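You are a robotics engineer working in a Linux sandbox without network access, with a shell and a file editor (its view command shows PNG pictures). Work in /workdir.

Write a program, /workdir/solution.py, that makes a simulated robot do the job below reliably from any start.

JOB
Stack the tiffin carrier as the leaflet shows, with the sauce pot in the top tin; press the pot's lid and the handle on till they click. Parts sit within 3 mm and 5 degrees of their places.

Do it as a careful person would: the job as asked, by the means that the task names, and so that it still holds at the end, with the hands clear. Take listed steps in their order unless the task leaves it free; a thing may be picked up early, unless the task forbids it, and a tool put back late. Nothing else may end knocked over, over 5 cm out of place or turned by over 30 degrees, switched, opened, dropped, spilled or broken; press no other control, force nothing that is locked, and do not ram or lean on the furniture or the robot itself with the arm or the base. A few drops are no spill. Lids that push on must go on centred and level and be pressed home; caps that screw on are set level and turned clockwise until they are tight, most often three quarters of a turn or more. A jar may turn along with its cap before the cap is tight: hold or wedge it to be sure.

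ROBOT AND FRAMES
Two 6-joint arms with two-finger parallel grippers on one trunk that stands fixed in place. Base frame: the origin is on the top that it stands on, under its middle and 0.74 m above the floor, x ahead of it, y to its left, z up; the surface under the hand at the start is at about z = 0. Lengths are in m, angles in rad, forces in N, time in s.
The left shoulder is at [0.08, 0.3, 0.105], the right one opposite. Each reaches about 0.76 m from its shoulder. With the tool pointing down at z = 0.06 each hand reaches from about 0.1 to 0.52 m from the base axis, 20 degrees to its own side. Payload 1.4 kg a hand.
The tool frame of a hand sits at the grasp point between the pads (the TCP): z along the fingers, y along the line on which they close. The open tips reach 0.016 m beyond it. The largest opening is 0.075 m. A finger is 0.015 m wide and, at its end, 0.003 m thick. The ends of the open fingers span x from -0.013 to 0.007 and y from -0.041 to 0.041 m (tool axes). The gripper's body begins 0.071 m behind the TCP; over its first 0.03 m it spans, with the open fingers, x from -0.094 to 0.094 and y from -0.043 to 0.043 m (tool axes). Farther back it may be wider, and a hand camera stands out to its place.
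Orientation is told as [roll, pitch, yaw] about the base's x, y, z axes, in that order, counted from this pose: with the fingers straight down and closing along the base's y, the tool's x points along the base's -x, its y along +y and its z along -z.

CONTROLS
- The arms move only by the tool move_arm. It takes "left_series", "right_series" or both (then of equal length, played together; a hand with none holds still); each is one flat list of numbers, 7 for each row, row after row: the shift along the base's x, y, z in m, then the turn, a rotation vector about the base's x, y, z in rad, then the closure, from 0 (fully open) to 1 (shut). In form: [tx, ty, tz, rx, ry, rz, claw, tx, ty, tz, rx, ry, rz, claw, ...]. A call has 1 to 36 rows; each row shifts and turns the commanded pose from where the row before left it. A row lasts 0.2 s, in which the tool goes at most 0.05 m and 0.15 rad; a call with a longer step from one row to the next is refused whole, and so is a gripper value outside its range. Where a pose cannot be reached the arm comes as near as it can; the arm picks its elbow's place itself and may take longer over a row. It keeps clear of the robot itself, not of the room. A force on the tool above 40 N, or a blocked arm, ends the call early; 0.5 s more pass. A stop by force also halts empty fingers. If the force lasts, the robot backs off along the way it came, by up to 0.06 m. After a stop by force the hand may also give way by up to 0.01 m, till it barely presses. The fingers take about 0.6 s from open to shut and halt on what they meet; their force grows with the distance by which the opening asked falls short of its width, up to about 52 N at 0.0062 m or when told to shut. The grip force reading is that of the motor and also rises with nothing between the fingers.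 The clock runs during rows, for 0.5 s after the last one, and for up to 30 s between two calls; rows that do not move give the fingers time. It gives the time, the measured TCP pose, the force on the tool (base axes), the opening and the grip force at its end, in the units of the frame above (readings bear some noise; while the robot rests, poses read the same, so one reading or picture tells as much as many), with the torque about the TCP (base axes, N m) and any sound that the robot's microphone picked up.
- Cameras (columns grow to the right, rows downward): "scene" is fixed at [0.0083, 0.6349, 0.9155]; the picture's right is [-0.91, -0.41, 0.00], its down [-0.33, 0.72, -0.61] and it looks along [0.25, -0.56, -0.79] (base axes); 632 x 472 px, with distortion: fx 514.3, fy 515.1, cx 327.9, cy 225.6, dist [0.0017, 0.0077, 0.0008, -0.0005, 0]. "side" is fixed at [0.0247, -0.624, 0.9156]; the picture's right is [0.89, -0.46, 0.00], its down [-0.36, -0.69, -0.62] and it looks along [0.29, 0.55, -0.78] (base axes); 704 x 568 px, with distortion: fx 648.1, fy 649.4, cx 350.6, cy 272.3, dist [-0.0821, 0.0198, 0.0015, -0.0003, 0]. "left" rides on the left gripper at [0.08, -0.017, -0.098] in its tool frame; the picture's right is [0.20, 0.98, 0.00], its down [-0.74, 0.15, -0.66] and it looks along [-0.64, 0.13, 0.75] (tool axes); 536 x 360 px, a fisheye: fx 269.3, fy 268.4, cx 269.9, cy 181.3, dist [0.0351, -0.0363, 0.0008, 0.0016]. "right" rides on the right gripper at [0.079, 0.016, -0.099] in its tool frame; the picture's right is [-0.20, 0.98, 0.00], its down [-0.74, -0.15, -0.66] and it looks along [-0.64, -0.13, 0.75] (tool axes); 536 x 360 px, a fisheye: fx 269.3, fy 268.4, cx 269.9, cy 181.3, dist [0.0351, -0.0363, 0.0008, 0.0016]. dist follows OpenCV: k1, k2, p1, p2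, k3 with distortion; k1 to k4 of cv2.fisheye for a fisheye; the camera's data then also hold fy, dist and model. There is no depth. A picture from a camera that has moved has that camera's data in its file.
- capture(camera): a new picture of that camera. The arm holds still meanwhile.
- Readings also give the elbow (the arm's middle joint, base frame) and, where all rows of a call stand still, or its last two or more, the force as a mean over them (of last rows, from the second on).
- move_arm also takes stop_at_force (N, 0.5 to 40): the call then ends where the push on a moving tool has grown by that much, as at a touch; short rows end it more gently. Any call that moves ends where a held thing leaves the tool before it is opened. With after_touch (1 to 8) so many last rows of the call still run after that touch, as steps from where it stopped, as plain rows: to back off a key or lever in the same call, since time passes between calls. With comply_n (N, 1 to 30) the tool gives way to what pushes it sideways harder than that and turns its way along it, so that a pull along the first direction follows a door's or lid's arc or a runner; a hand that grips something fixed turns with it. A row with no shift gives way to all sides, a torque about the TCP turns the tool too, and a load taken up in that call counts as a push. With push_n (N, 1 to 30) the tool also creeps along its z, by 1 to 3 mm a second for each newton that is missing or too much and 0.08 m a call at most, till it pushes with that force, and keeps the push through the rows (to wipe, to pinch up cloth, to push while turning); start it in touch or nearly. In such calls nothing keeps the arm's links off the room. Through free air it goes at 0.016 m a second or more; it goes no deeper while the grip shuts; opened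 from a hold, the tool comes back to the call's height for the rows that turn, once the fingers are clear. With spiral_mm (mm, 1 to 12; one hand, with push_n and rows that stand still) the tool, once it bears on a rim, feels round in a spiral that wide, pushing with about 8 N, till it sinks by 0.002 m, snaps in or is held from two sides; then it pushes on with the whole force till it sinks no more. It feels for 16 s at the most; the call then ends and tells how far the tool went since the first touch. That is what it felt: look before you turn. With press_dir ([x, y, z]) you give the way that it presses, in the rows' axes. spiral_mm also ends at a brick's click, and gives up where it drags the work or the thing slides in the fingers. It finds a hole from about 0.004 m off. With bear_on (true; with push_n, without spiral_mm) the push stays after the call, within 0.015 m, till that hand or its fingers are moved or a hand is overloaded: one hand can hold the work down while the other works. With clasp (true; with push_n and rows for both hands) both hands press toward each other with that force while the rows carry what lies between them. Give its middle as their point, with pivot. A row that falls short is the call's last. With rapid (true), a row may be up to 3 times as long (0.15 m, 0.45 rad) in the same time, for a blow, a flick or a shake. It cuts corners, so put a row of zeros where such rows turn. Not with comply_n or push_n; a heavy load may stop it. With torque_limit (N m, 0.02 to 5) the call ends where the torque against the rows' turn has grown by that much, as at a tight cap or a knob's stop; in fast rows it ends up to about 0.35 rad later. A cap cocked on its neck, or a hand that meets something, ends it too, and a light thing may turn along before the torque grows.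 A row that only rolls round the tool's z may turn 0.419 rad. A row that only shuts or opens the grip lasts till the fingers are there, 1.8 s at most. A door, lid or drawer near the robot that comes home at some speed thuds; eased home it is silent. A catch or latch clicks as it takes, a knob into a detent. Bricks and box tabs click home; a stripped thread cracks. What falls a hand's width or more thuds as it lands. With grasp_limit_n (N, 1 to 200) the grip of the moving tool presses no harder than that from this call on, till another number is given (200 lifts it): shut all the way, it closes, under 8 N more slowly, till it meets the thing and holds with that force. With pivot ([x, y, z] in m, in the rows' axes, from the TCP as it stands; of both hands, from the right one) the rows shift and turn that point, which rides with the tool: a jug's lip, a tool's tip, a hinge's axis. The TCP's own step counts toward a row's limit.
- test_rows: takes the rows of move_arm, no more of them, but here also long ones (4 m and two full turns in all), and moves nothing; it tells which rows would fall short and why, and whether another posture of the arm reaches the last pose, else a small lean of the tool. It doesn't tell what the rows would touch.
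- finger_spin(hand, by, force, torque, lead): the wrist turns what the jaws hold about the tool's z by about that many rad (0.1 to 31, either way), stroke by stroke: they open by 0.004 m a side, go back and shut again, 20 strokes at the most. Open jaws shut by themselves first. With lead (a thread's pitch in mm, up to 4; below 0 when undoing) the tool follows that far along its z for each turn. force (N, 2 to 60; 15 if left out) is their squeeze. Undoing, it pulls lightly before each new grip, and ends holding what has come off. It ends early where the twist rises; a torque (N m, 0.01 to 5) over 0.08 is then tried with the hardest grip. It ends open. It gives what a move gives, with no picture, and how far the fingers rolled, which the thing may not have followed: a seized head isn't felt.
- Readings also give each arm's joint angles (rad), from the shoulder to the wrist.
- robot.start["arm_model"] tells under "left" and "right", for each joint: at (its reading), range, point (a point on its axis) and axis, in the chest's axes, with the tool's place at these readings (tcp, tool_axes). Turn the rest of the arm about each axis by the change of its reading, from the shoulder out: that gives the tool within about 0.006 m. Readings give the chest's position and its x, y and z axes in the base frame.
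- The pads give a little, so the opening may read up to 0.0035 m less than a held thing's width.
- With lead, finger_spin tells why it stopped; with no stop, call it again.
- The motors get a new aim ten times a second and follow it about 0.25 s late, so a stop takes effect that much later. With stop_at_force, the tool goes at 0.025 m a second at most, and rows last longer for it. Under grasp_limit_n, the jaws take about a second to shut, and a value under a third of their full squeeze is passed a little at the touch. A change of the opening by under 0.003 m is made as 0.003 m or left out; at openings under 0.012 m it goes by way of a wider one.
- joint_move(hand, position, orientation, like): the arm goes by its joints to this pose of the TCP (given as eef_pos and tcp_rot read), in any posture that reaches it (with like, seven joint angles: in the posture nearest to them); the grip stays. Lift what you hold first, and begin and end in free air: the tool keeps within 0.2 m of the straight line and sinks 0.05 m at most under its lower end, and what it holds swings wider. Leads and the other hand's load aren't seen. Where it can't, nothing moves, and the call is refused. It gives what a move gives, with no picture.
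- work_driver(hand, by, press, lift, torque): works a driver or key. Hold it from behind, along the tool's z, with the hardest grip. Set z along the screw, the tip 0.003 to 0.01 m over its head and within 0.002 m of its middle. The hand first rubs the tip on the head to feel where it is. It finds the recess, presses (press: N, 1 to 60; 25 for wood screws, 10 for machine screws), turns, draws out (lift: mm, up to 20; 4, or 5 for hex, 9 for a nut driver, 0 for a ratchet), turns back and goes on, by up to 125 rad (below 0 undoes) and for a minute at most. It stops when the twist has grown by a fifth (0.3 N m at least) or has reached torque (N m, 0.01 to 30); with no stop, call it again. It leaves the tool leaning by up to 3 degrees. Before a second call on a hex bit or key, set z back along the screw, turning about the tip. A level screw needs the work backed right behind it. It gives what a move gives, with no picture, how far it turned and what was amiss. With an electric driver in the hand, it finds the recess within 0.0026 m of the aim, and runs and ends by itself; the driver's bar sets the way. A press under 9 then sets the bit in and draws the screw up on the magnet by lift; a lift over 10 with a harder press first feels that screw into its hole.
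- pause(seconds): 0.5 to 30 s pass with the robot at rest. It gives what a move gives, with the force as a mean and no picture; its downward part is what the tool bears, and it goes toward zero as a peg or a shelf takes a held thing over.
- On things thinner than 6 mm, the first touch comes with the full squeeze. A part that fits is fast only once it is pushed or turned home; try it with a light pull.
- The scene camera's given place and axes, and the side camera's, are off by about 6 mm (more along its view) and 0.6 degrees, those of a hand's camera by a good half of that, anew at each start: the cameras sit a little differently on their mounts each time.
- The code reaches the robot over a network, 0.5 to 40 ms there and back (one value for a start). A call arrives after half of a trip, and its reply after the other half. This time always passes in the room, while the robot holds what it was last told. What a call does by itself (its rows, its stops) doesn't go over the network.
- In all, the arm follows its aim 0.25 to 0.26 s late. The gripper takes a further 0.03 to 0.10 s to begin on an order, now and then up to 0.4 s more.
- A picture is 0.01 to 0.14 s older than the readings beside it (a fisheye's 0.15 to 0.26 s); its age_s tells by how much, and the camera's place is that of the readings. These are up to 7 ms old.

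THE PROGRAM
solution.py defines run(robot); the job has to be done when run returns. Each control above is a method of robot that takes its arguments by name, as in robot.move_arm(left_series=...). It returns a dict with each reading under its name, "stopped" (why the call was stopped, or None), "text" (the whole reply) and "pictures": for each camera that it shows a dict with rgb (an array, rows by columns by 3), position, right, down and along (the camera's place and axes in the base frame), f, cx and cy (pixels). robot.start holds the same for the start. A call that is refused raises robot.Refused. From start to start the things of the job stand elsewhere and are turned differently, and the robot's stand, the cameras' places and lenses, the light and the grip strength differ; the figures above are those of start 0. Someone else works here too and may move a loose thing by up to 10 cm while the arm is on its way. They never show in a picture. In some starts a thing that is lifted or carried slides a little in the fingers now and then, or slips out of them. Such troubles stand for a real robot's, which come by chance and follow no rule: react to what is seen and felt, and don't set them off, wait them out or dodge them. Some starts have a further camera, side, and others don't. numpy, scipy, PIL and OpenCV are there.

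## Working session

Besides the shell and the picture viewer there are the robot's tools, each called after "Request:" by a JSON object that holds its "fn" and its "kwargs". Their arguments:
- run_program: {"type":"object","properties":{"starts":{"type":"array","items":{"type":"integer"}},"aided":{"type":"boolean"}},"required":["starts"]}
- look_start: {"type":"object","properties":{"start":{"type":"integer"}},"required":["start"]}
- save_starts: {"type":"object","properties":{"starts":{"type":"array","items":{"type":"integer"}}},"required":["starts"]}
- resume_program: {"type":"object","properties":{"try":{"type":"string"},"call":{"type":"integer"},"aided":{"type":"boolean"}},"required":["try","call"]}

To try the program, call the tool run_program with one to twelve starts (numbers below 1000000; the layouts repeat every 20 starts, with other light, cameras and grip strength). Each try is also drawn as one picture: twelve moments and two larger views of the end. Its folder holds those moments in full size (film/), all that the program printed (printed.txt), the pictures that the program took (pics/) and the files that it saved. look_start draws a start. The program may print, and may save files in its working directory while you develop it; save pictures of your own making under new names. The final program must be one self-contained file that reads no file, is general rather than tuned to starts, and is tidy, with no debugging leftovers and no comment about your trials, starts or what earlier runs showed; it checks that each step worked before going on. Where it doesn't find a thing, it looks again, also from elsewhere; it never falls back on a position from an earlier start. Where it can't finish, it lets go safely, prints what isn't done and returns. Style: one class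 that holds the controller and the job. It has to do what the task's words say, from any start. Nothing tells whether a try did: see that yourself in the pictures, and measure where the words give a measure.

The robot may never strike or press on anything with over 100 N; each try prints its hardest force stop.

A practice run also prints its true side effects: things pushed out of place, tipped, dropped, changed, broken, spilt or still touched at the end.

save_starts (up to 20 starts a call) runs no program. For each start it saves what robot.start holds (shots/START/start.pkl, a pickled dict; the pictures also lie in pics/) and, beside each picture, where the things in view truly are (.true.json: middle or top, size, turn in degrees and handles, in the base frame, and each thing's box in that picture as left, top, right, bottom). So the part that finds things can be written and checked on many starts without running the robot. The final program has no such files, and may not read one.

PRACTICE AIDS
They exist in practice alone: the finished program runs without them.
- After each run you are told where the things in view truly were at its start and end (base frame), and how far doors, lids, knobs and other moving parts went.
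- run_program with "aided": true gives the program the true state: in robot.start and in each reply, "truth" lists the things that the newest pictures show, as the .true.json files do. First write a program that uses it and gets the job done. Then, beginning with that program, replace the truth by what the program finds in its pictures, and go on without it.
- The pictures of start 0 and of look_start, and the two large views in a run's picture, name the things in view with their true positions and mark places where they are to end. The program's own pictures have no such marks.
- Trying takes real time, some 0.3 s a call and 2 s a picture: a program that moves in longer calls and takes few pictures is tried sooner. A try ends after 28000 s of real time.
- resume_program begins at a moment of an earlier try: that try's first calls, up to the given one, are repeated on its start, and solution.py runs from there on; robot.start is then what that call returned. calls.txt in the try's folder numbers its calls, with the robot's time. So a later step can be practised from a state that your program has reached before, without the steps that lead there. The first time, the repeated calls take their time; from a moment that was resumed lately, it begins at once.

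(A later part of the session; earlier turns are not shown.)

```bash
cd /workdir && cat src/a_geo.py
```

```text
"""Stacks the tiffin carrier: four tins, sauce pot, pot lid, cover and handle.

Outlines of the parts are fitted to the camera pictures. One Kalman filter holds the poses of
the parts together with the errors of the arms and cameras, so every look also calibrates.
Poses are 4 x 4 matrices; a part's own frame lies in the middle of its underside.
"""
import contextlib
import functools
import itertools

import cv2
import numpy as np
from scipy.spatial import ConvexHull
from scipy.spatial.transform import Rotation

MM = 0.001
DEG = np.pi / 180
UP = np.array([0.0, 0.0, 1.0])


# ---------------------------------------------------------------- poses (all take batches)

def pose(step):
    """The pose for a shift and a rotation vector."""
    step = np.asarray(step, float)
    out = shift(step[..., :3])
    turns = Rotation.from_rotvec(step[..., 3:].reshape(-1, 3)).as_matrix()
    out[..., :3, :3] = turns.reshape(step.shape[:-1] + (3, 3))
    return out


def step_of(T):
    """The shift and the rotation vector of a pose."""
    turn = Rotation.from_matrix(T[..., :3, :3].reshape(-1, 3, 3)).as_rotvec()
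    return np.concatenate([T[..., :3, 3], turn.reshape(T.shape[:-2] + (3,))], -1)


def shift(by):
    by = np.asarray(by, float)
    out = np.zeros(by.shape[:-1] + (4, 4)) + np.eye(4)
    out[..., :3, 3] = by
    return out


def spin(axis, angle):
    i, j = {'x': (1, 2), 'y': (2, 0), 'z': (0, 1)}[axis]
    out = np.zeros(np.shape(angle) + (4, 4)) + np.eye(4)
    out[..., i, i] = out[..., j, j] = np.cos(angle)
    out[..., j, i] = np.sin(angle)
    out[..., i, j] = -out[..., j, i]
    return out


def inv(T):
    return np.linalg.inv(T)


def turned(T, vectors):
    return vectors @ np.swapaxes(T[..., :3, :3], -1, -2)


def placed(T, points):
    return turned(T, points) + T[..., None, :3, 3]


def unit(v):
    return v / (np.linalg.norm(v, axis=-1, keepdims=True) + 1e-12)


def gap_between(A, B):
    """The shift and the turn, in base axes, that take pose A to pose B."""
    return np.concatenate([B[..., :3, 3] - A[..., :3, 3], step_of(B @ inv(A))[..., 3:]], -1)


def moved(T, step):
    """Pose T shifted and turned about its own origin, in base axes."""
    step = np.asarray(step, float)
    out = pose(step) @ T
    out[..., :3, 3] = T[..., :3, 3] + step[..., :3]
    return out


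def tilt_of(T):
    return np.arccos(np.clip(T[..., 2, 2], -1, 1))


def yaw_of(T):
    return np.arctan2(T[..., 1, 0], T[..., 0, 0])


def spread(across, upward, tilt, yaw):
    """A covariance from standard deviations in mm and degrees."""
    return np.diag(np.square([across * MM, across * MM, upward * MM,
                              tilt * DEG, tilt * DEG, yaw * DEG]))


# ---------------------------------------------------------------- arms and cameras

SIDE = {'left': 1, 'right': -1}
OTHER = {'left': 'right', 'right': 'left'}
UPPER_ARM, FOREARM, FOREARM_BEND, WRIST = 0.264, 0.2522, 0.2402, 0.074
TCP_FROM_WRIST = np.array([0.044, 0.0, 0.1663])
JOINT_LOW = np.array([-2.58, -1.536, 0.44, -1.536, -1.536, -2.059])
JOINT_HIGH = np.array([2.58, 2.059, 3.054, 1.536, 1.536, 2.059])
STIFFNESS = np.array([62, 70, 62, 8.5, 8.5, 8.5])
FINGERS_DOWN = spin('y', np.pi)
OPEN = 0.075


def arm_root(hand):
    return np.array([0.06, 0.3 * SIDE[hand], 0.105])


def arm_links(hand, q):
    """Poses of upper arm, forearm, wrist and tool for joint angles q."""
    upper = shift(arm_root(hand)) @ spin('z', q[..., 0]) @ shift([0.02, 0, 0]) @ spin('y', q[..., 1])
    fore = upper @ shift(UP * UPPER_ARM) @ spin('y', q[..., 2] - FOREARM_BEND)
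    wrist = fore @ shift(UP * FOREARM) @ spin('y', q[..., 3] + FOREARM_BEND) @ shift(UP * WRIST)
    return upper, fore, wrist, wrist @ spin('x', q[..., 4]) @ spin('z', q[..., 5]) @ shift(TCP_FROM_WRIST)


def tool_at(hand, q):
    return arm_links(hand, q)[3]


def joints_for(hand, T):
    """Joint angles for a tool pose; out of reach they lie beyond the elbow's range."""
    w = T[..., :3, 3] - T[..., :3, :3] @ TCP_FROM_WRIST - arm_root(hand)
    swing = np.arctan2(w[..., 1], w[..., 0])
    M = spin('z', -swing) @ T
    pitch = (np.arctan2(M[..., 0, 2], M[..., 2, 2]) + 0.5) % (2 * np.pi) - 0.5
    r = np.hypot(w[..., 0], w[..., 1]) - 0.02 - WRIST * np.sin(pitch)
    z = w[..., 2] - WRIST * np.cos(pitch)
    c = (r * r + z * z - UPPER_ARM ** 2 - FOREARM ** 2) / (2 * UPPER_ARM * FOREARM)
    bend = np.arccos(np.clip(c, -1, 1))
    shoulder = np.arctan2(r, z) - np.arctan2(FOREARM * np.sin(bend), UPPER_ARM + FOREARM * np.cos(bend))
    elbow = bend + FOREARM_BEND
    return np.stack([swing, shoulder, elbow, pitch - shoulder - elbow,
                     -np.arcsin(np.clip(M[..., 1, 2], -1, 1)),
                     np.arctan2(M[..., 1, 0], M[..., 1, 1])], -1)


def joint_room(q):
    """How far the nearest joint is from its stop. The wrist also keeps off the singular ends
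    of its yaw, and off the axis that the whole arm swings about."""
    room = np.minimum(q - JOINT_LOW, JOINT_HIGH - q) - [0, 0, 0, 0, 0.2, 0]
    reach = 0.02 + np.sin(np.cumsum(q[..., 1:4], -1) - [0, FOREARM_BEND, 0]) @ [UPPER_ARM, FOREARM, WRIST]
    return np.minimum(room.min(-1), (reach - 0.04) / 0.15)


def lead_for(hand, q, wrench):
    """By how much the soft joints' aims must lead for the tool to bear this force and torque."""
    q = q[..., None, :]
    return -(gap_between(tool_at(hand, q), tool_at(hand, q + 1e-5 * np.eye(6))) / 1e-5) @ wrench / STIFFNESS


def travel_of(change):
    """Roughly how far a change of the joint angles moves the arm."""
    return np.linalg.norm(change * [0.45, 0.45, 0.35, 0.25, 0.18, 0.12], axis=-1)


def pixels(lens, points):
    """Where points, given in a camera's axes, fall in its picture."""
    x, y, z = np.moveaxis(points, -1, 0)
    k = lens['dist']
    if lens['model'] == 'fisheye':
        r = np.hypot(x, y) + 1e-12
        angle = np.minimum(np.arctan2(r, z), 1.3)
        a2 = angle * angle
        scale = angle * (1 + a2 * (k[0] + a2 * (k[1] + a2 * (k[2] + a2 * k[3])))) / r
        u, v = x * scale, y * scale
    else:
        z = np.maximum(z, np.hypot(x, y) / 1.3 + 1e-9)
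        x, y = x / z, y / z
        r2 = x * x + y * y
        scale = 1 + r2 * (k[0] + r2 * (k[1] + r2 * k[4]))
        u = x * scale + 2 * k[2] * x * y + k[3] * (r2 + 2 * x * x)
        v = y * scale + k[2] * (r2 + 2 * y * y) + 2 * k[3] * x * y
    return np.stack([lens['f'] * u + lens['cx'], lens['fy'] * v + lens['cy']], -1)


def in_picture(lens, uv, border=4):
    rows, columns = lens['rgb'].shape[:2]
    inside = ((uv >= border) & (uv < np.array([columns, rows]) - 1 - border)).all(-1)
    if lens['model'] == 'fisheye':
        inside &= np.hypot(uv[..., 0] - lens['cx'], uv[..., 1] - lens['cy']) < lens['f'] - border
    return inside


def camera_pose(lens):
    T = shift(lens['position'])
    T[:3, :3] = Rotation.from_matrix(np.array([lens['right'], lens['down'], lens['along']]).T).as_matrix()
    return T


# ---------------------------------------------------------------- shapes (sizes in mm)

def circle(count):
    a = np.linspace(0, 2 * np.pi, count, endpoint=False)
    return np.stack([np.cos(a), np.sin(a), 0 * a], 1)


def solid(corners):
    """A convex body as the planes that bound it."""
    planes = ConvexHull(np.array(corners, float) * MM).equations
    return planes[np.unique(planes.round(5), axis=0, return_index=True)[1]]


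def box(xs, ys, zs):
    return solid(list(itertools.product(xs, ys, zs)))


def drum(radius, low, high, x=0):
    return solid([p * radius + [x, 0, z] for p in circle(16 if radius > 12 else 8) for z in (low, high)])


def depth_outside(planes, points):
    return (points @ planes[:, :3].T + planes[:, 3]).max(-1)


def hides(planes, eye, points, grow):
    """Whether a convex body, grown by so much, lies between the eye and each point."""
    start = planes[:, :3] @ eye + planes[:, 3] - grow
    slope = (points - eye) @ planes[:, :3].T + 1e-12
    crossing = -start / slope
    enter = np.where(slope < 0, crossing, 0).max(-1).clip(0)
    return enter < np.where(slope > 0, crossing, 1).min(-1).clip(None, 1)


def edge(points, tangents, outward, cue, tube=0.0, faces=None, show='always'):
    """Samples of an edge. With tube, the two flanks of a round bar along it are meant; with
    faces, it shows only as a 'contour' or a 'crease' between those two normals, or with the second 'face'."""
    return dict(points=points * MM, tangents=tangents, outward=outward, cue=cue,
                tube=np.reshape(tube, (-1, 1)) * MM, faces=faces, show=show,
                pitch=np.linalg.norm(points[1] - points[0]) * MM)


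def hoop(radius, z, cue='any', x=0, show='always', face=1, tube=0.0):
    """A level, round edge."""
    out = circle(int(np.clip(1.6 * radius + 8, 12, 80)))
    return edge(out * radius + [x, 0, z], np.cross(UP, out), out, cue, tube, (out, UP * face), show)


def bar(start, end, radius, cue='any', end_radius=None):
    """A straight edge, or the flanks of a round bar."""
    start, end = np.array(start, float), np.array(end, float)
    count = int(np.clip(np.linalg.norm(end - start) / 3.5, 3, 44))
    t = (np.arange(count)[:, None] + 0.5) / count
    along = np.tile(unit(end - start), (count, 1))
    tube = radius + t * ((end_radius or radius) - radius)
    return edge(start + t * (end - start), along, np.cross(along, unit(np.ones(3))), cue, tube)


def can(radius, low, high, cue, x=0, crease='any'):
    """The outline of an upright cylinder."""
    return [hoop(radius, low, cue, x, 'contour', -1), hoop(radius, high, cue, x, 'contour'),
            bar([x, 0, low], [x, 0, high], radius, cue)] + (
                [hoop(radius, high, crease, x, 'crease')] if crease else [])


def outline(edges, eye):
    """Points, tangents, outward directions, cues and spacings of edges, as seen from the eye."""
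    found = []
    for e in edges:
        points, sight = e['points'], unit(eye - e['points'])
        flanks = [(points, e['outward'], e['cue'])]
        keep = np.ones(len(points), bool)
        if e['tube'].any():
            across = np.cross(e['tangents'], eye - points)
            near = (e['tube'] / (np.linalg.norm(across, axis=1, keepdims=True) + 1e-9)).clip(0, 1)
            side, front = unit(across), unit(np.cross(across, e['tangents']))
            flanks = [(points + e['tube'] * (way * np.sqrt(1 - near ** 2) + front * near), way, e['cue'])
                      for way in (side, -side)]
            keep = (np.abs((e['tangents'] * sight).sum(1)) < 0.97) & (near[:, 0] < 0.8)
        elif e['show'] != 'always':
            first, second = [(normal * sight).sum(1) for normal in e['faces']]
            keep = {'contour': first * second < 0, 'crease': (first > 0) & (second > 0.15),
                    'face': second > 0.15}[e['show']]
            flanks = [(points, e['faces'][0] + e['faces'][1], e['cue'])]
        for at, outward, cue in flanks:
            count = keep.sum()
            found.append((at[keep], e['tangents'][keep], outward[keep],
                          np.full(count, cue, object), np.full(count, e['pitch'])))
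    return [np.concatenate(column) for column in zip(*found)]


def reach_of(seen, cov):
    """By how many pixels edge samples may be off, when their part's pose is as unsure as cov."""
    return np.sqrt(((seen['slope'] @ cov) * seen['slope']).sum(1).mean())


def studs(*rings):
    """Points round circles (radius, z, x), which stand for a carried part's skin."""
    return np.vstack([circle(max(6, int(r / 1.7))) * r + [x, 0, z] for r, z, x in rings]) * MM


def top_patch(radius, z):
    """Points on a part's top at which its colour is checked."""
    return (circle(6) * radius + [0, 0, z]) * MM


def wall_patch(radius, *heights):
    """Points on the near side of a part's wall at which its colour is checked."""
    return np.vstack([circle(24)[[-3, -2, -1, 0, 1, 2, 3]] * radius + [0, 0, z] for z in heights]) * MM


ROD_X, BOARD = 68, 8 * MM
ENDS = (-ROD_X, ROD_X)
TINS = ('green', 'yellow', 'blue', 'pink')
# Hue in degrees, its tolerance, and the least and most chroma of each paint.
PAINTS = {'green': (159, 22, 0.22, 2), 'yellow': (81, 11, 0.5, 2), 'blue': (243, 20, 0.3, 2),
          'pink': (16, 15, 0.16, 0.5), 'red': (39, 11, 0.45, 2), 'wood': (59, 10, 0.22, 0.7),
          'cream': (76, 16, 0.1, 0.3), 'white': (0, 180, 0, 0.22)}


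def guides(height):
    """The mouths of the two holes that take the rods."""
    return np.array([[x, 0, height] for x in ENDS]) * MM


def tin_shape(colour):
    eyelets = [e for x in ENDS for e in can(9.5, 28, 36, 'any', x) + [hoop(3.8, 36, 'any', x, 'face')]]
    body = [hoop(53.6, 43.3, 'dark on ' + colour, tube=1.8), bar([0, 0, 6], [0, 0, 41], 55, colour),
            hoop(54.8, 3.8, colour, 0, 'contour', -1)]
    return dict(edges=body + eyelets, body=body, marks=eyelets, turn=np.pi, guides=guides(28),
                solids=[drum(55, 2, 44)] + [drum(9.5, 28, 36, x) for x in ENDS],
                skin=studs((53, 0, 0), (55, 22, 0), (55, 45, 0), *[(9.5, 30, x) for x in ENDS]),
                patches={colour: wall_patch(55, 12, 22)})


def handle_shape():
    edges = [bar([-30, 0, 48], [30, 0, 48], 8.9, 'wood')]
    edges += [bar([-55, y, 3], [55, y, 3], 0) for y in (-13, 13)]
    for s in (-1, 1):
        wire = [[44 * s, 0, 48], [55 * s, 0, 48], [63 * s, 0, 43], [68 * s, 0, 33], [68 * s, 0, 17]]
        edges += [bar(a, b, 2.7) for a, b in zip(wire, wire[1:])] + can(9.5, 0, 16, 'any', ROD_X * s)
        edges += [bar([30 * s, 0, 48], [43 * s, 0, 48], 8.9, 'wood', 5.8)]
    wood = solid([[x, 9 * c, 48 + 9 * s] for x in (-40, 40) for c, s, _ in circle(8)])
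    return dict(edges=edges, turn=np.pi, guides=guides(0),
                solids=[wood, box((-57, 57), (-13, 13), (0, 3))] + [drum(9.5, 0, 16, x) for x in ENDS],
                bulk=[box((-77, 77), (-11, 11), (0, 55))],
                skin=studs(*[(11, z, x) for x in range(-68, 69, 17) for z in (0, 50)]),
                patches={'wood': np.array([[x, 0, 48] for x in (-25, -12, 0, 12, 25)]) * MM})


def frame_shape():
    disc = [hoop(56, 3.4)]
    rods = [bar([x, 0, 8], [x, 0, 203], 2.9) for x in ENDS]
    tips = [bar([x, 0, 203], [x, 0, 209], 2.9, 'any', 1.2) for x in ENDS]
    tabs = [bar([58 * s, y, 3.4], [77 * s, y, 3.4], 0) for s in (-1, 1) for y in (-10, 10)]
    return dict(edges=disc + rods + tips + tabs, body=disc, marks=rods + tips, turn=np.pi,
                solids=[drum(3, 0, 209, x) for x in ENDS] + [drum(56, 0, 3)])


def leaflet_shape():
    corners = [[0, -210, 0], [0, 210, 0], [150, 210, 260], [150, -210, 260]]
    edges = [bar(corners[i], corners[i - 1], 0) for i in range(4)]
    return dict(edges=edges, turn=2 * np.pi, solids=[solid(corners + [[193, y, 0] for y in (-210, 210)])])


SHAPES = {colour: tin_shape(colour) for colour in TINS}
SHAPES.update(
    handle=handle_shape(), frame=frame_shape(), leaflet=leaflet_shape(),
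    pot=dict(edges=[hoop(18, 26.8, 'red', 0, 'contour', -1), hoop(17.5, 22, 'red'), hoop(20.1, 25.6),
                    hoop(20, 15.3, show='face'), hoop(22.1, 14.4, show='face'),
                    hoop(20.8, 0.7, show='contour', face=-1), hoop(20.4, 0.1, show='crease', face=-1),
                    bar([0, 0, 4], [0, 0, 14], 21.8, 'any', 22.2), bar([0, 0, 17], [0, 0, 25], 20.5)],
             solids=[drum(22.2, 1, 15), drum(20.3, 15, 26.8)], hollow=(18, 26.8, 22),
             skin=studs((22, 0, 0), (22, 27, 0)), patches={'red': top_patch(6, 22), 'white': wall_patch(22.2, 7, 13)}),
    lid=dict(edges=can(24.4, 0, 14.2, 'red', crease=None), solids=[drum(24.4, 0, 15)],
             skin=studs((24.5, 0, 0), (24.5, 15, 0)), patches={'red': np.vstack([top_patch(17, z) for z in (0, 15)])}),
    cover=dict(edges=[hoop(55, 6.6, 'cream', 0, 'contour'), hoop(55, 5, 'cream', 0, 'contour', -1),
                      bar([0, 0, 11], [0, 0, 25], 11.5, 'dark'), hoop(11.5, 26, 'dark', 0, 'contour')],
               solids=[drum(55, 3, 7), drum(11.5, 7, 28)],
               skin=studs((55, 0, 0), (11, 28, 0)), patches={'cream': top_patch(36, 7), 'dark': top_patch(6, 28)}))
SHAPES['pink']['hollow'] = (51, 44, 5)
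# The share of its outline that has to lie on edges for a part to count as found.
PROOF = dict(dict.fromkeys(TINS, 0.68), cover=0.88, lid=0.83, pot=0.7, handle=0.62, frame=0.72, leaflet=0.9)
# From how far away a part can be told.
FARTHEST = dict(dict.fromkeys(SHAPES, 0.46), frame=0.55, leaflet=2)
# The pitch of the grid on which the top is searched.
GRID = 4 * MM


@functools.lru_cache
def hand_solids(gap):
    """Fingers, rail and motor of a gripper with this opening, in its tool frame."""
    blade = [(7, 0, 16), (-9, 0, 16), (7, 3, 16), (-9, 3, 16), (12, 0, -68), (12, 32, -68), (12, 32, -54),
             (-55, 0, -45), (-55, 0, -68), (-55, 32, -68)]
    heel = [(-50, 0, -42), (-50, 0, -76), (-50, 32, -76), (-94, 0, -57), (-94, 0, -76), (-94, 32, -76)]
    fingers = [solid([(x, s * (y + gap / MM / 2), z) for x, y, z in piece])
               for s in (-1, 1) for piece in (blade, heel)]
    return fingers + [box((-94, 12), (-49, 49), (-98, -65)), drum(31, -215, -95, -44)]


def hand_balls(hand, gap):
    """Balls (x, y, z, radius) that cover a gripper and its camera, in its tool frame."""
    finger = [(2, 1, 12, 4), (-6, 1, 12, 4), (2, 2, 2, 6), (-9, 2, 2, 6), (3, 3, -10, 7), (-14, 3, -10, 7),
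              (3, 6, -24, 9), (-22, 6, -24, 9), (0, 10, -40, 12), (-20, 10, -40, 12), (-40, 8, -40, 11),
              (0, 18, -60, 16), (-28, 18, -60, 16), (-56, 16, -62, 16), (-82, 14, -68, 15)]
    balls = [(x, s * (y + gap / MM / 2), z, r) for s in (-1, 1) for x, y, z, r in finger]
    balls += [(x, y, -82, 20) for x in (-78, -53, -28, -4) for y in (-32, 0, 32)]
    balls += [(-44, 0, z, 33) for z in (-115, -145, -175, -200)] + [(-82, 0, -108, 20)]
    balls += [(x, -0.18 * x * SIDE[hand], -127, 14) for x in (0, 20, 40, 60)]
    return np.array(balls + [(88, -18 * SIDE[hand], -118, 25)]) * MM


# Balls that cover upper arm, forearm and wrist, each in its link's frame.
LINK_BALLS = [np.array([(0, 0, z, 50) for z in (0, 66, 132, 198, 264)]) * MM,
              np.array([(-45, 0, 30, 48), (-40, 0, 90, 40), (-25, 0, 145, 38), (-12, 0, 200, 38),
                        (0, 0, 252, 45)]) * MM,
              np.array([(-72, 0, 0, 46), (-35, 0, -45, 40)]) * MM]

FINGER_BALLS, HAND_BALLS = 30, len(hand_balls('left', 0))
BLADE_BALLS = [i for i in range(FINGER_BALLS) if i % 15 < 8]
# The trunk between the arms, its pole and the wall; and where the leaflet may stand.
FIXTURES = [box((-100, 80), (-300, 300), (0, 80)), drum(70, 0, 130), drum(35, 0, 900),
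            box((740, 900), (-900, 900), (0, 900))]
TALL_THINGS = box((300, 800), (-360, 460), (0, 280))


# ---------------------------------------------------------------- grasps and places

def grasp_family(spots, pad, leans, heel_down=25):
    """Tool poses that put the pads' point at depth pad on each spot and close along its y.
    The fingers' wide heels may lean downward only by so many degrees."""
    return np.array([spot @ spin('z', flip) @ spin('y', lean * DEG) @ FINGERS_DOWN @ shift([MM, 0, -pad * MM])
                     for spot in spots for flip in (0, np.pi)
                     for lean in [-lean for lean in leans] + [lean for lean in leans if lean <= heel_down]])


def upright_grasps(height, pad):
    return grasp_family([shift(UP * height * MM)], pad, range(10, 51, 5))


def like_turns(name):
    """The turns about its own z that leave a part as it is."""
    return spin('z', np.arange(0, 2 * np.pi - 1e-6, SHAPES[name].get('turn', 10 * DEG)))


def toppled(name, T):
    return name in RIGHTING and tilt_of(T) > 50 * DEG


# For the parts that can be set upright again: their grasps when toppled, and the tilts in
# degrees at which they may be let go. From upside down it takes two goes, by way of the side.
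RIGHTING = dict(
    pot=dict(grasps=grasp_family([shift(UP * 11 * MM)], 11, range(50, 181, 5), 180), tilts=range(0, 121, 5)),
    lid=dict(grasps=np.vstack([grasp_family([shift(UP * 11 * MM)], 12, range(45, 91, 5), 180),
                               grasp_family([shift(UP * 5 * MM)], 12, range(95, 181, 5), 180)]),
             tilts=[*range(0, 41, 5), 86, 90, 94]))
RIM_SPOTS = [spin('z', a * DEG) @ shift([53.6 * MM, 0, 39.5 * MM]) @ spin('z', np.pi / 2) for a in range(30, 151, 5)]
WOOD_SPOTS = [shift(UP * 48 * MM) @ spin('x', roll * DEG) for roll in range(-110, 111, 10)]
# For each part, in the leaflet's order: what it sits on and how high, how far above that it is
# brought in and lined up, its width between the fingers, the squeeze (N) and its grasps.
STEPS = {colour: dict(on='frame', height=4 + 41 * i, hover=184 - 41 * i, entry=184 - 41 * i, width=4, squeeze=200,
                      grasps=grasp_family(RIM_SPOTS, 11, range(24, 46, 3), 0)) for i, colour in enumerate(TINS)}
STEPS.update(
    pot=dict(on='pink', height=6.7, hover=50, entry=16, width=42, squeeze=20, grasps=upright_grasps(21, 11)),
    lid=dict(on='pot', height=16.4, hover=33, entry=15, width=48, squeeze=200, grasps=upright_grasps(11, 12), click=2),
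    cover=dict(on='pink', height=41.2, hover=14, entry=10, width=23, squeeze=40, grasps=upright_grasps(20, 11)),
    handle=dict(on='frame', height=197.4, hover=20, entry=17, width=18, squeeze=200, click=2,
                grasps=grasp_family(WOOD_SPOTS, 12, range(5, 56, 10), 45)))
# By how many mm the fingers open beyond a part's width, the limit of a press (N), and the rest posture.
TAKING_ROOM, LEAVING_ROOM = 14, 9
HARDEST_PRESS = 33
PARK = np.array([0.0, -0.75, 2.0, 1.25, 0.0, 0.0])


class Trouble(Exception):
    """A step did not work out."""
```

```bash
cd /workdir && cat src/b_see.py
```

```text
class TiffinJob:
    """The controller of both arms and the job that it does."""

    def __init__(self, robot):
        self.robot = robot
        self.mishaps = (Trouble, robot.Refused, np.linalg.LinAlgError)
        self.reading = robot.start
        self.lenses = dict(robot.start['pictures'])
        self.random = np.random.default_rng(0)
        self.posture = {hand: self.read_joints(hand) for hand in SIDE}
        self.mount = {hand: inv(self.read_tool(hand)) @ camera_pose(self.lenses[hand]) for hand in SIDE}
        self.opening = dict.fromkeys(SIDE, OPEN)
        self.at_rest = True
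        self.holder = {}
        self.hints = {name: [] for name in SHAPES}
        self.misses = dict.fromkeys(SHAPES, 0)
        self.done = []
        self.clicked = set()
        self.setbacks = 0
        self.balance = {}
        self.value, self.index, self.cov = {}, {}, np.zeros((0, 0))
        for camera in self.lenses:
            if camera in SIDE:
                self.believe((camera, 'root'), np.zeros(6), spread(10, 7, 0.8, 0.3))
                self.believe((camera, 'joints'), np.zeros(6), np.diag(np.square([.7, 1, 1.5, 3, 2, 3])) * DEG ** 2)
                self.believe((camera, 'mount'), np.zeros(6), spread(3.5, 3.5, 0.4, 0.4))
                self.believe((camera, 'play'), np.zeros(6), self.play(camera))
            else:
                self.believe((camera, 'mount'), np.zeros(6), spread(6, 10, 0.7, 0.7))
        for camera, picture in self.lenses.items():
            self.balance[camera] = self.grey_of(picture)

    # ------------------------------------------------------------ what is believed

    def believe(self, key, value, cov):
        """Sets six numbers of the filter afresh: a part's pose, or errors of an arm or camera."""
        if key not in self.index:
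            self.index[key] = len(self.cov) + np.arange(6)
            self.cov = np.pad(self.cov, (0, 6))
        at = self.index[key]
        self.value[key] = value
        self.cov[at, :] = self.cov[:, at] = 0
        self.doubt(key, cov)

    def doubt(self, key, cov):
        self.cov[np.ix_(self.index[key], self.index[key])] += cov

    def play(self, hand):
        """How much the tool strays from what the arm's steady errors explain."""
        return spread(1.3, 1.3, 0.4, 0.4) if hand in self.holder.values() else spread(0.6, 0.6, 0.15, 0.15)

    def age_play(self, hand, travel):
        """The play that was measured in an arm's joints holds only near where it was measured."""
        key, kept = (hand, 'play'), 0.95 * np.exp(-travel / 0.15)
        self.value[key] = self.value[key] * kept
        self.cov[self.index[key], :] *= kept
        self.cov[:, self.index[key]] *= kept
        self.doubt(key, (1 - kept ** 2) * self.play(hand))

    def read_tool(self, hand):
        T = shift(self.reading[hand + '_eef_pos'])
        T[:3, :3] = Rotation.from_euler('xyz', self.reading[hand + '_tcp_rot']).as_matrix()
        return T @ FINGERS_DOWN

    def read_joints(self, hand):
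        """The joint angles that go with the tool's reading, which is the finer one of the two."""
        rough = np.delete(self.reading[hand + '_joint angles'], 2) - [0, 0, 0, 0, np.pi / 2, 0]
        rough[[0, 4, 5]] *= -SIDE[hand]
        fine = joints_for(hand, self.read_tool(hand))
        return fine if np.abs(fine - rough).max() < 0.1 else rough

    def gap(self, hand):
        return self.reading[hand + '_finger_gap']

    def root_error(self, hand):
        return shift(arm_root(hand)) @ pose(self.value[hand, 'root']) @ shift(-arm_root(hand))

    def tool(self, hand, q=None):
        """Where the tool truly is at joint readings q (the present ones if left out)."""
        q = self.posture[hand] if q is None else q
        arm = tool_at(hand, q + self.value[hand, 'joints'])
        return self.root_error(hand) @ arm @ pose(self.value[hand, 'play'])

    def joints_to(self, hand, T):
        """The joint readings at which the tool truly is at T."""
        arm = inv(self.root_error(hand)) @ T @ inv(pose(self.value[hand, 'play']))
        return joints_for(hand, arm) - self.value[hand, 'joints']

    def camera_on_tool(self, hand):
        return pose(self.value[hand, 'mount']) @ self.mount[hand]

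    def camera(self, camera):
        """Where a camera truly is."""
        if camera in SIDE:
            return self.tool(camera) @ self.camera_on_tool(camera)
        return camera_pose(self.lenses[camera]) @ pose(self.value[camera, 'mount'])

    def part(self, name):
        """Where a part is believed to be. A held one rides with its hand, a stacked one with the frame."""
        if name not in self.value:
            raise Trouble(f'the {name} part is lost from sight')
        if name in self.holder:
            return self.tool(self.holder[name]) @ self.value[name]
        return self.value['frame'] @ self.value[name] if name in self.done else self.value[name]

    def known(self):
        return [name for name in SHAPES if name in self.value]

    def nudge(self, key, by):
        self.value[key] = self.value[key] @ pose(by) if key in SHAPES else self.value[key] + by

    def linearise(self, camera, name):
        """A part's pose in a camera's axes (the base's for None), and its slope in the filter."""
        def relative():
            return inv(self.camera(camera)) @ self.part(name) if camera else self.part(name)
        T = relative()
        slope = np.zeros((6, len(self.cov)))
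        for key in list(self.value):
            if key in (name, name in self.done and 'frame') or key[0] in (camera, self.holder.get(name)):
                kept = self.value[key]
                for column, by in zip(self.index[key], np.eye(6) * 1e-5):
                    self.nudge(key, by)
                    slope[:, column] = step_of(inv(T) @ relative()) / 1e-5
                    self.value[key] = kept
        return T, slope

    def surprise(self, camera, name, seen, weight):
        """How badly a measured pose, with its weight matrix, agrees with what is believed."""
        T, slope = self.linearise(camera, name)
        miss = weight @ step_of(inv(T) @ seen)
        return miss @ np.linalg.solve(weight @ slope @ self.cov @ slope.T @ weight.T + np.eye(len(weight)), miss)

    def fuse(self, camera, name, seen, weight):
        """Takes in a measured pose of a part with its weight matrix."""
        before, change = dict(self.value), np.zeros(len(self.cov))
        for _ in range(2):
            T, slope = self.linearise(camera, name)
            slope = weight @ slope
            scatter = slope @ self.cov @ slope.T + np.eye(len(weight))
            gain = np.linalg.solve(scatter, slope @ self.cov).T
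            change = gain @ (weight @ step_of(inv(T) @ seen) + slope @ change)
            self.value = dict(before)
            for key in before:
                self.nudge(key, change[self.index[key]])
        self.cov = self.cov - gain @ scatter @ gain.T
        self.cov = (self.cov + self.cov.T) / 2

    # ------------------------------------------------------------ pictures

    def grey_of(self, picture):
        """The colour of the grey work top in a picture."""
        spots = np.array([[x, y, 0] for x in np.arange(0.15, 0.55, 0.01) for y in np.arange(-0.5, 0.5, 0.01)])
        uv = pixels(picture, placed(inv(camera_pose(picture)), spots))
        uv = uv[in_picture(picture, uv)].astype(int)
        rgb = picture['rgb'][uv[:, 1], uv[:, 0]] + 5.0
        rgb = rgb[rgb.mean(1) > 0.7 * np.median(rgb.mean(1))]
        return np.median(rgb / rgb.mean(1, keepdims=True), 0)

    def prepare(self, camera, picture):
        """Adds brightness and colour channels and their slopes to a picture."""
        rgb = cv2.GaussianBlur((picture['rgb'] / self.balance[camera]).astype(np.float32), (0, 0), 0.6)
        opponent = np.array([[1 / 3, .707, .408], [1 / 3, -.707, .408], [1 / 3, 0, -.816]], np.float32)
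        channels = rgb @ opponent
        channels /= max(np.percentile(channels[..., 0], 60), 20)
        smooth = cv2.GaussianBlur(channels, (0, 0), 0.6)
        return dict(picture, camera=camera, channels=channels, maps={},
                    chroma=cv2.GaussianBlur(np.log(rgb + 10) @ opponent[:, 1:], (0, 0), 1.0),
                    slopes=[cv2.Sobel(smooth, -1, dx, 1 - dx, ksize=1) / 2 for dx in (1, 0)])

    def snap(self, camera):
        self.settle()
        return self.prepare(camera, self.robot.capture(camera=camera)['pictures'][camera])

    @staticmethod
    def response(change, cue):
        """How much a change of the channels, going outward, looks like an edge of this kind."""
        if cue == 'any':
            return np.sqrt(np.square(change).sum(-1))
        dark, _, paint = cue.rpartition(' on ')
        if paint == 'dark':
            return change[..., 0]
        hue = PAINTS[paint][0] * DEG
        gain = change[..., 1] * float(np.cos(hue)) + change[..., 2] * float(np.sin(hue))
        if dark:
            return change[..., 0] + np.maximum(gain, 0)
        return -gain * (2.0 if paint in ('cream', 'pink', 'wood') else 1.3)

    def edge_map(self, view, cue, blur):
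        """Edge strength, up to 255, for each of 16 outward directions, blurred by so many pixels."""
        if (cue, blur) not in view['maps']:
            if blur:
                maps = [cv2.GaussianBlur(m, (0, 0), blur) for m in self.edge_map(view, cue, 0)]
            else:
                dx, dy = view['slopes']
                ways = [self.response(dx * float(c) + dy * float(s), cue) for c, s, _ in circle(16)]
                maps = [np.maximum(ways[i] - 1.5 * np.maximum(ways[i - 4], ways[i - 12]), 0) for i in range(16)]
                maps = [(255 * m / (m + 0.025)).astype(np.uint8) for m in maps]
            view['maps'][cue, blur] = np.array(maps)
        return view['maps'][cue, blur]

    @staticmethod
    def painted(view, paint, uv, faded=1.0):
        """Which of these pixels have a paint's colour."""
        inside = in_picture(view, uv, 1)
        u, v = np.moveaxis(np.where(inside[..., None], uv + 0.5, 0).astype(int), -1, 0)
        if paint == 'dark':
            return inside & (view['channels'][v, u, 0] < 0.75)
        hue, width, least, most = PAINTS[paint]
        a, b = np.moveaxis(view['chroma'][v, u], -1, 0)
        off = (np.arctan2(b, a) / DEG - hue + 180) % 360 - 180
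        return inside & (np.abs(off) <= width) & (np.hypot(a, b) >= faded * least) & (np.hypot(a, b) < most)

    def hidden_by(self, name, T, eye, points, grow):
        """Which points a part at pose T hides from the eye."""
        eye, points = placed(inv(T), eye[None])[0], placed(inv(T), points)
        hidden = np.any([hides(planes, eye, points, grow) for planes in SHAPES[name]['solids']], 0)
        if 'hollow' in SHAPES[name] and eye[2] > SHAPES[name]['hollow'][1] * MM:
            radius, top, _ = np.array(SHAPES[name]['hollow']) * MM
            through = eye + (points - eye) * ((top - eye[2]) / (points[:, 2] - eye[2] - 1e-9))[:, None]
            hidden &= np.maximum(np.hypot(*through.T[:2]), np.hypot(*points.T[:2]) - 0.5 * MM) > radius
        return hidden

    def hidden_by_arm(self, hand, eye, points, own):
        """Which points an arm hides from the eye, which may be its own camera."""
        back = inv(self.tool(hand))
        near, far = placed(back, eye[None])[0], placed(back, points)
        hidden = np.any([hides(planes, near, far, 1.5 * MM) for planes in hand_solids(round(self.gap(hand), 3))], 0)
        balls = self.arm_balls(hand, self.posture[hand])
        balls = balls[-sum(map(len, LINK_BALLS)) - (0 if own else 5):]
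        ray = points - eye
        t = ((balls[:, :3] - eye) @ ray.T / np.square(ray).sum(1)).clip(0, 1)
        miss = np.linalg.norm(eye + t[..., None] * ray - balls[:, None, :3], axis=2)
        return hidden | (miss < 0.85 * balls[:, 3:]).any(0)

    def in_sight(self, camera, spots, but=None):
        """Which spots a camera sees, with no arm or known part before them."""
        T = self.camera(camera)
        seen = in_picture(self.lenses[camera], pixels(self.lenses[camera], placed(inv(T), spots)))
        for name in self.known():
            if name != but:
                seen &= ~self.hidden_by(name, self.part(name), T[:3, 3], spots, 0.7 * MM)
        for hand in SIDE:
            seen &= ~self.hidden_by_arm(hand, T[:3, 3], spots, hand == camera)
        return seen

    def visible(self, view, name, T, points):
        """Which points of a part, at pose T in the camera's axes, face the camera, and which are in sight."""
        facing = ~self.hidden_by(name, T, np.zeros(3), placed(T, points), -0.8 * MM)
        return facing, facing & self.in_sight(view['camera'], placed(self.camera(view['camera']) @ T, points), name)

    def samples(self, view, name, T, which='edges'):
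        """The visible edge samples of a part: pixels, outward normals, and how the pixels move with it."""
        points, tangents, outward, cues, pitch = outline(SHAPES[name][which], inv(T)[:3, 3])
        uv = pixels(view, placed(T @ pose(np.vstack([np.zeros(6), np.eye(6) * 1e-5])), points))
        motion = np.moveaxis(uv[1:] - uv[0], 0, -1) / 1e-5
        along, out = [(motion[..., :3] @ way[..., None])[..., 0] for way in (tangents, outward)]
        normals = unit(along[:, ::-1] * [1, -1])
        normals *= np.where((normals * out).sum(1) < 0, -1, 1)[:, None]
        weights = np.minimum(np.linalg.norm(along, axis=1) * pitch / 3, 1.5)
        facing, keep = self.visible(view, name, T, points)
        return dict(uv=uv[0][keep], motion=motion[keep], normals=normals[keep], cues=cues[keep],
                    slope=(normals[:, None] @ motion)[keep, 0], weights=weights[keep],
                    share=weights[keep].sum() / min(weights.sum(), 1.4 * weights[facing].sum() + 1))

    def edge_score(self, view, seen, steps, blur):
        """The mean edge strength under the samples, for each of many small moves of their part."""
        rows, columns = view['rgb'].shape[:2]
        way = np.round(np.arctan2(*seen['normals'].T[::-1]) * 8 / np.pi).astype(int) % 16
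        total, thin = np.zeros(len(steps)), 1 + len(way) // 150
        for cue in sorted(set(seen['cues'])):
            k = np.flatnonzero(seen['cues'] == cue)[::thin]
            u, v = [(steps @ seen['motion'][k, i].T + seen['uv'][k, i] + 0.5).astype(int).clip(0, size - 1)
                    for i, size in enumerate((columns, rows))]
            total += self.edge_map(view, cue, blur)[way[k], v, u] @ seen['weights'][k]
        return total * thin / 255 / (seen['weights'].sum() + 3)

    def align(self, view, name, T, cov, which='edges', tries=1):
        """Searches round pose T, as far as cov allows, and yields good matches of the outline."""
        seen, prior = self.samples(view, name, T, which), inv(cov)
        if len(seen['uv']) < 12:
            return

        def draw(seen, about, cov, count, blur):
            steps = self.random.normal(size=(count, 6)) @ np.linalg.cholesky(cov).T
            steps[0] = 0
            odds = 0.004 * (((steps + about) @ prior) * (steps + about)).sum(1) / (1 + blur)
            return steps[np.argsort(odds - self.edge_score(view, seen, steps, blur))]

        reach = reach_of(seen, cov)
        blur = 3 if reach > 8 else 2 if reach > 2.5 else 1
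        starts = draw(seen, np.zeros(6), 1.4 * cov, int(np.clip(1500 * reach, 1000, 9000)), blur)[:400]
        for _ in range(tries):
            best = T @ pose(starts[0])
            for size, sharper in ((2.5, 2), (1.6, 1), (1.0, 1), (0.5, 0))[2 * (blur == 1):]:
                local = self.samples(view, name, best, which) if size in (2.5, 1.0) else local
                if len(local['uv']) < 12:
                    break
                tight = inv(prior + 6 * local['slope'].T @ local['slope'] / len(local['uv']) / size ** 2 / 2)
                step = draw(local, step_of(inv(T) @ best), tight, 900, sharper)[:3].mean(0)
                best, local = best @ pose(step), dict(local, uv=local['uv'] + local['motion'] @ step)
            else:
                yield best
            for taken in (starts[0], step_of(inv(T) @ best)):
                starts = starts[np.square((starts - taken) @ seen['slope'].T).mean(1) > 2.5 ** 2]
            if not len(starts):
                return

    def match(self, view, seen, reach):
        """For each sample, the offset of the best edge along its normal, its strength, and
        whether it runs the right way."""
        normals, tangents = seen['normals'][:, None], seen['normals'][:, None, ::-1] * [1, -1]
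        offsets = np.arange(-reach - 1, reach + 1.01, 0.25)
        line = seen['uv'][:, None] + normals * offsets[:, None]
        lines = [cv2.remap(view['channels'], (line + k * tangents).astype(np.float32), None,
                           cv2.INTER_LINEAR, borderMode=cv2.BORDER_REPLICATE) for k in (-1.2, 0, 1.2)]
        profile, offsets = sum(lines) / 3, offsets[4:-4]
        change, askew = (profile[:, 6:] - profile[:, :-6]) / 1.5, (lines[2] - lines[0])[:, 4:-4] / 2.4
        strength = np.zeros(change.shape[:2])
        for cue in set(seen['cues']):
            strength[seen['cues'] == cue] = self.response(change[seen['cues'] == cue], cue)
        left, middle, right = strength[:, :-2], strength[:, 1:-1], strength[:, 2:]
        peaks = np.where((middle >= left) & (middle > right), middle, 0).clip(0)
        at = np.arange(len(line)), (np.sqrt(peaks) * np.exp(-0.5 * (offsets / reach) ** 2)).argmax(1)
        bend = np.minimum(left[at] - 2 * middle[at] + right[at], -1e-6)
        true_way = np.linalg.norm(askew[at], axis=1) < 0.45 * np.linalg.norm(change[:, 1:-1][at], axis=1) + 0.004
        return offsets[at[1]] + (0.125 * (left[at] - right[at]) / bend).clip(-0.2, 0.2), peaks[at], true_way

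    def support(self, view, seen):
        """The share of the samples that lie on an edge."""
        if not len(seen['uv']):
            return 0.0
        offset, strength, true_way = self.match(view, seen, 1.5)
        return ((np.abs(offset) < 1) & (strength > 0.014) & true_way) @ seen['weights'] / (seen['weights'].sum() + 2)

    def marks_support(self, view, name, T):
        """The support of the edges that tell how a part is turned; middling where they are hidden."""
        if 'marks' not in SHAPES[name]:
            return 1.0
        seen = self.samples(view, name, T, 'marks')
        return self.support(view, seen) if seen['weights'].sum() > 4 else 0.35

    def refine(self, view, name, T, cov, which='edges'):
        """Fits the outline to a fraction of a pixel. Gives the pose, its weight matrix, the share
        of the visible outline that lies on an edge and the share that is visible."""
        start, prior = T, inv(cov)
        for reach in (2.5, 2.0, 1.5):
            seen = self.samples(view, name, T, which)
            if len(seen['uv']) < 12:
                return None
            offset, strength, true_way = self.match(view, seen, reach)
            trust = seen['weights'] * (0.3 + 0.7 * true_way) * strength ** 2 / (strength ** 2 + 0.03 ** 2) / 0.6 ** 2
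            change, slope = np.zeros(6), seen['slope']
            for _ in range(5):
                weights = trust / (1 + np.square((offset - slope @ change) / (0.3 * reach))) ** 2
                information, pull = slope.T @ (slope * weights[:, None]), slope.T @ (weights * offset)
                change = np.linalg.solve(information + prior, pull - prior @ step_of(inv(start) @ T))
            last, T = T, T @ pose(change)
        floor = np.sqrt(spread(0.2, 0.2, 0.2, 0.2))
        sizes, ways = np.linalg.eigh(floor @ information @ floor)
        sizes, ways = sizes[sizes > 1e-3], ways[:, sizes > 1e-3]
        free = ways @ (ways.T @ floor @ (pull - information @ change) / sizes)
        support = self.support(view, dict(seen, uv=seen['uv'] + seen['motion'] @ change))
        marks = self.marks_support(view, name, T) if which == 'edges' else 1.0
        return dict(pose=T, measured=last @ pose(change + floor @ free),
                    weight=np.sqrt(sizes / (1 + sizes))[:, None] * ways.T @ inv(floor),
                    support=support, marks=marks, merit=support + 0.25 * marks,
                    share=seen['share'], length=seen['weights'].sum())

    def best_fit(self, view, name, T, cov, which='edges', tries=1):
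        """The best of several fits near pose T, or None."""
        best = None
        for start in self.align(view, name, T, cov, which, tries):
            fit = self.refine(view, name, start, cov, which)
            if fit and (best is None or fit['merit'] > best['merit']):
                best = fit
                if fit['support'] > 0.88:
                    break
        return best

    def has_colours(self, view, name, T):
        """Whether the visible patches of a part have the colours that they should."""
        eye = inv(T)[:3, 3]
        for paint, patch in SHAPES[name].get('patches', {}).items():
            if name == 'handle':
                patch = patch + unit((eye - patch) * [0, 1, 1]) * 9 * MM
            else:
                patch = placed(spin('z', np.arctan2(eye[1], eye[0])), patch)
            if name == 'lid' and abs(eye[2]) < 0.6 * np.hypot(*eye[:2]):
                patch = placed(spin('z', np.arctan2(eye[1], eye[0])), wall_patch(24.4, 4, 10))
            patch = patch[self.visible(view, name, T, patch)[1]]
            from_above = paint in TINS + ('white',) and np.hypot(*eye[:2]) < patch[:, 0].max(initial=0) + 0.2 * eye[2]
            hits = self.painted(view, paint, pixels(view, placed(T, patch)), 0.7)
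            if len(patch) > 1 and not from_above and hits.mean() < 0.4:
                return False
        return True

    def convincing(self, view, name, fit, least, beyond_doubt=1.0):
        """Whether enough of a fit lies on edges; short of beyond_doubt, its colours count too."""
        return (fit is not None and fit['length'] > 12 and fit['support'] > least
                and (fit['support'] > beyond_doubt or self.has_colours(view, name, fit['pose'])))

    def proven(self, view, name, fit):
        """Whether a fit is good enough to stand without anything known before."""
        return (self.convincing(view, name, fit, PROOF[name]) and fit['share'] > 0.6 and fit['marks'] > 0.4
                and np.linalg.norm(fit['pose'][:3, 3]) < FARTHEST[name])

    def track(self, view, name, slack):
        """Measures a part near where it is believed to be; slack is how far it may have moved.
        Gives the fit, False if the part is not there, or None if the picture cannot tell."""
        camera = view['camera']
        T, slope = self.linearise(camera, name)
        seen = self.samples(view, name, T)
        if seen['share'] < 0.25 or seen['weights'].sum() < 14 or np.linalg.norm(T[:3, 3]) > FARTHEST[name] + 0.06:
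            return None
        near = 2 * slope @ self.cov @ slope.T + spread(0.7, 0.7, 0.7, 0.7)
        unsure = name not in self.holder and reach_of(seen, near) > 7
        fits = []
        for cov in (near, near + slack):
            fit = self.best_fit(view, name, T, cov, tries=3)
            plain = PROOF[name] - (0.16 if name in self.holder else 0.06)
            if self.proven(view, name, fit) if unsure else self.convincing(view, name, fit, PROOF[name] - 0.16, plain):
                fits.append(fit)
                if fit['support'] > PROOF[name] and name not in self.holder:
                    break
        if not fits:
            return False if seen['share'] > 0.45 and not unsure else None
        fit = fits[-1] if fits[-1]['merit'] > fits[0]['merit'] + 0.025 else fits[0]
        measure = camera, name, fit['measured'], fit['weight']
        if self.surprise(*measure) > 25:
            weak = fit['support'] < PROOF[name] - 0.08 or fit['marks'] < 0.28
            if weak or unsure or (fit['share'] < 0.4 and name not in self.holder):
                return None
            self.doubt((camera, 'play'), self.play(camera))
            self.doubt(name, slack)
            if self.surprise(*measure) > 20:
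                self.doubt(name, 10 * slack)
        self.fuse(*measure)
        self.check_face(view, name)
        return fit

    def check_face(self, view, name):
        """The lid's outline is the same either way up. Where it lies flat, its dark inner wall
        tells that it is hollow side up, and the belief is turned over to agree with that."""
        T, over = self.part(name), shift(UP * 14.2 * MM) @ spin('x', np.pi)
        if name != 'lid' or name in self.holder or name in self.clicked or abs(T[2, 2]) < 0.85:
            return
        camera, hollow_up = self.camera(view['camera']), T if toppled(name, T) else T @ over
        eye = (inv(hollow_up) @ camera)[:3, 3]
        far_side = hollow_up @ spin('z', np.arctan2(eye[1], eye[0]) + np.pi)
        spots = placed(far_side, np.vstack([wall_patch(21.5, 6), wall_patch(17, 13)]))
        if not (0.3 < -unit(eye)[2] < 0.87 and np.linalg.norm(eye) < 0.3
                and self.in_sight(view['camera'], spots, name).all()):
            return
        uv = pixels(view, placed(inv(camera), spots)).astype(np.float32).reshape(2, -1, 2)
        wall, floor = cv2.remap(view['channels'][..., 0], uv, None, cv2.INTER_LINEAR)
        if (np.median(wall / floor) < 0.72) != toppled(name, T):
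            self.value[name] = T @ over
            reversed_axes = self.index[name][[1, 2, 4, 5]]
            self.cov[reversed_axes, :] *= -1
            self.cov[:, reversed_axes] *= -1
```

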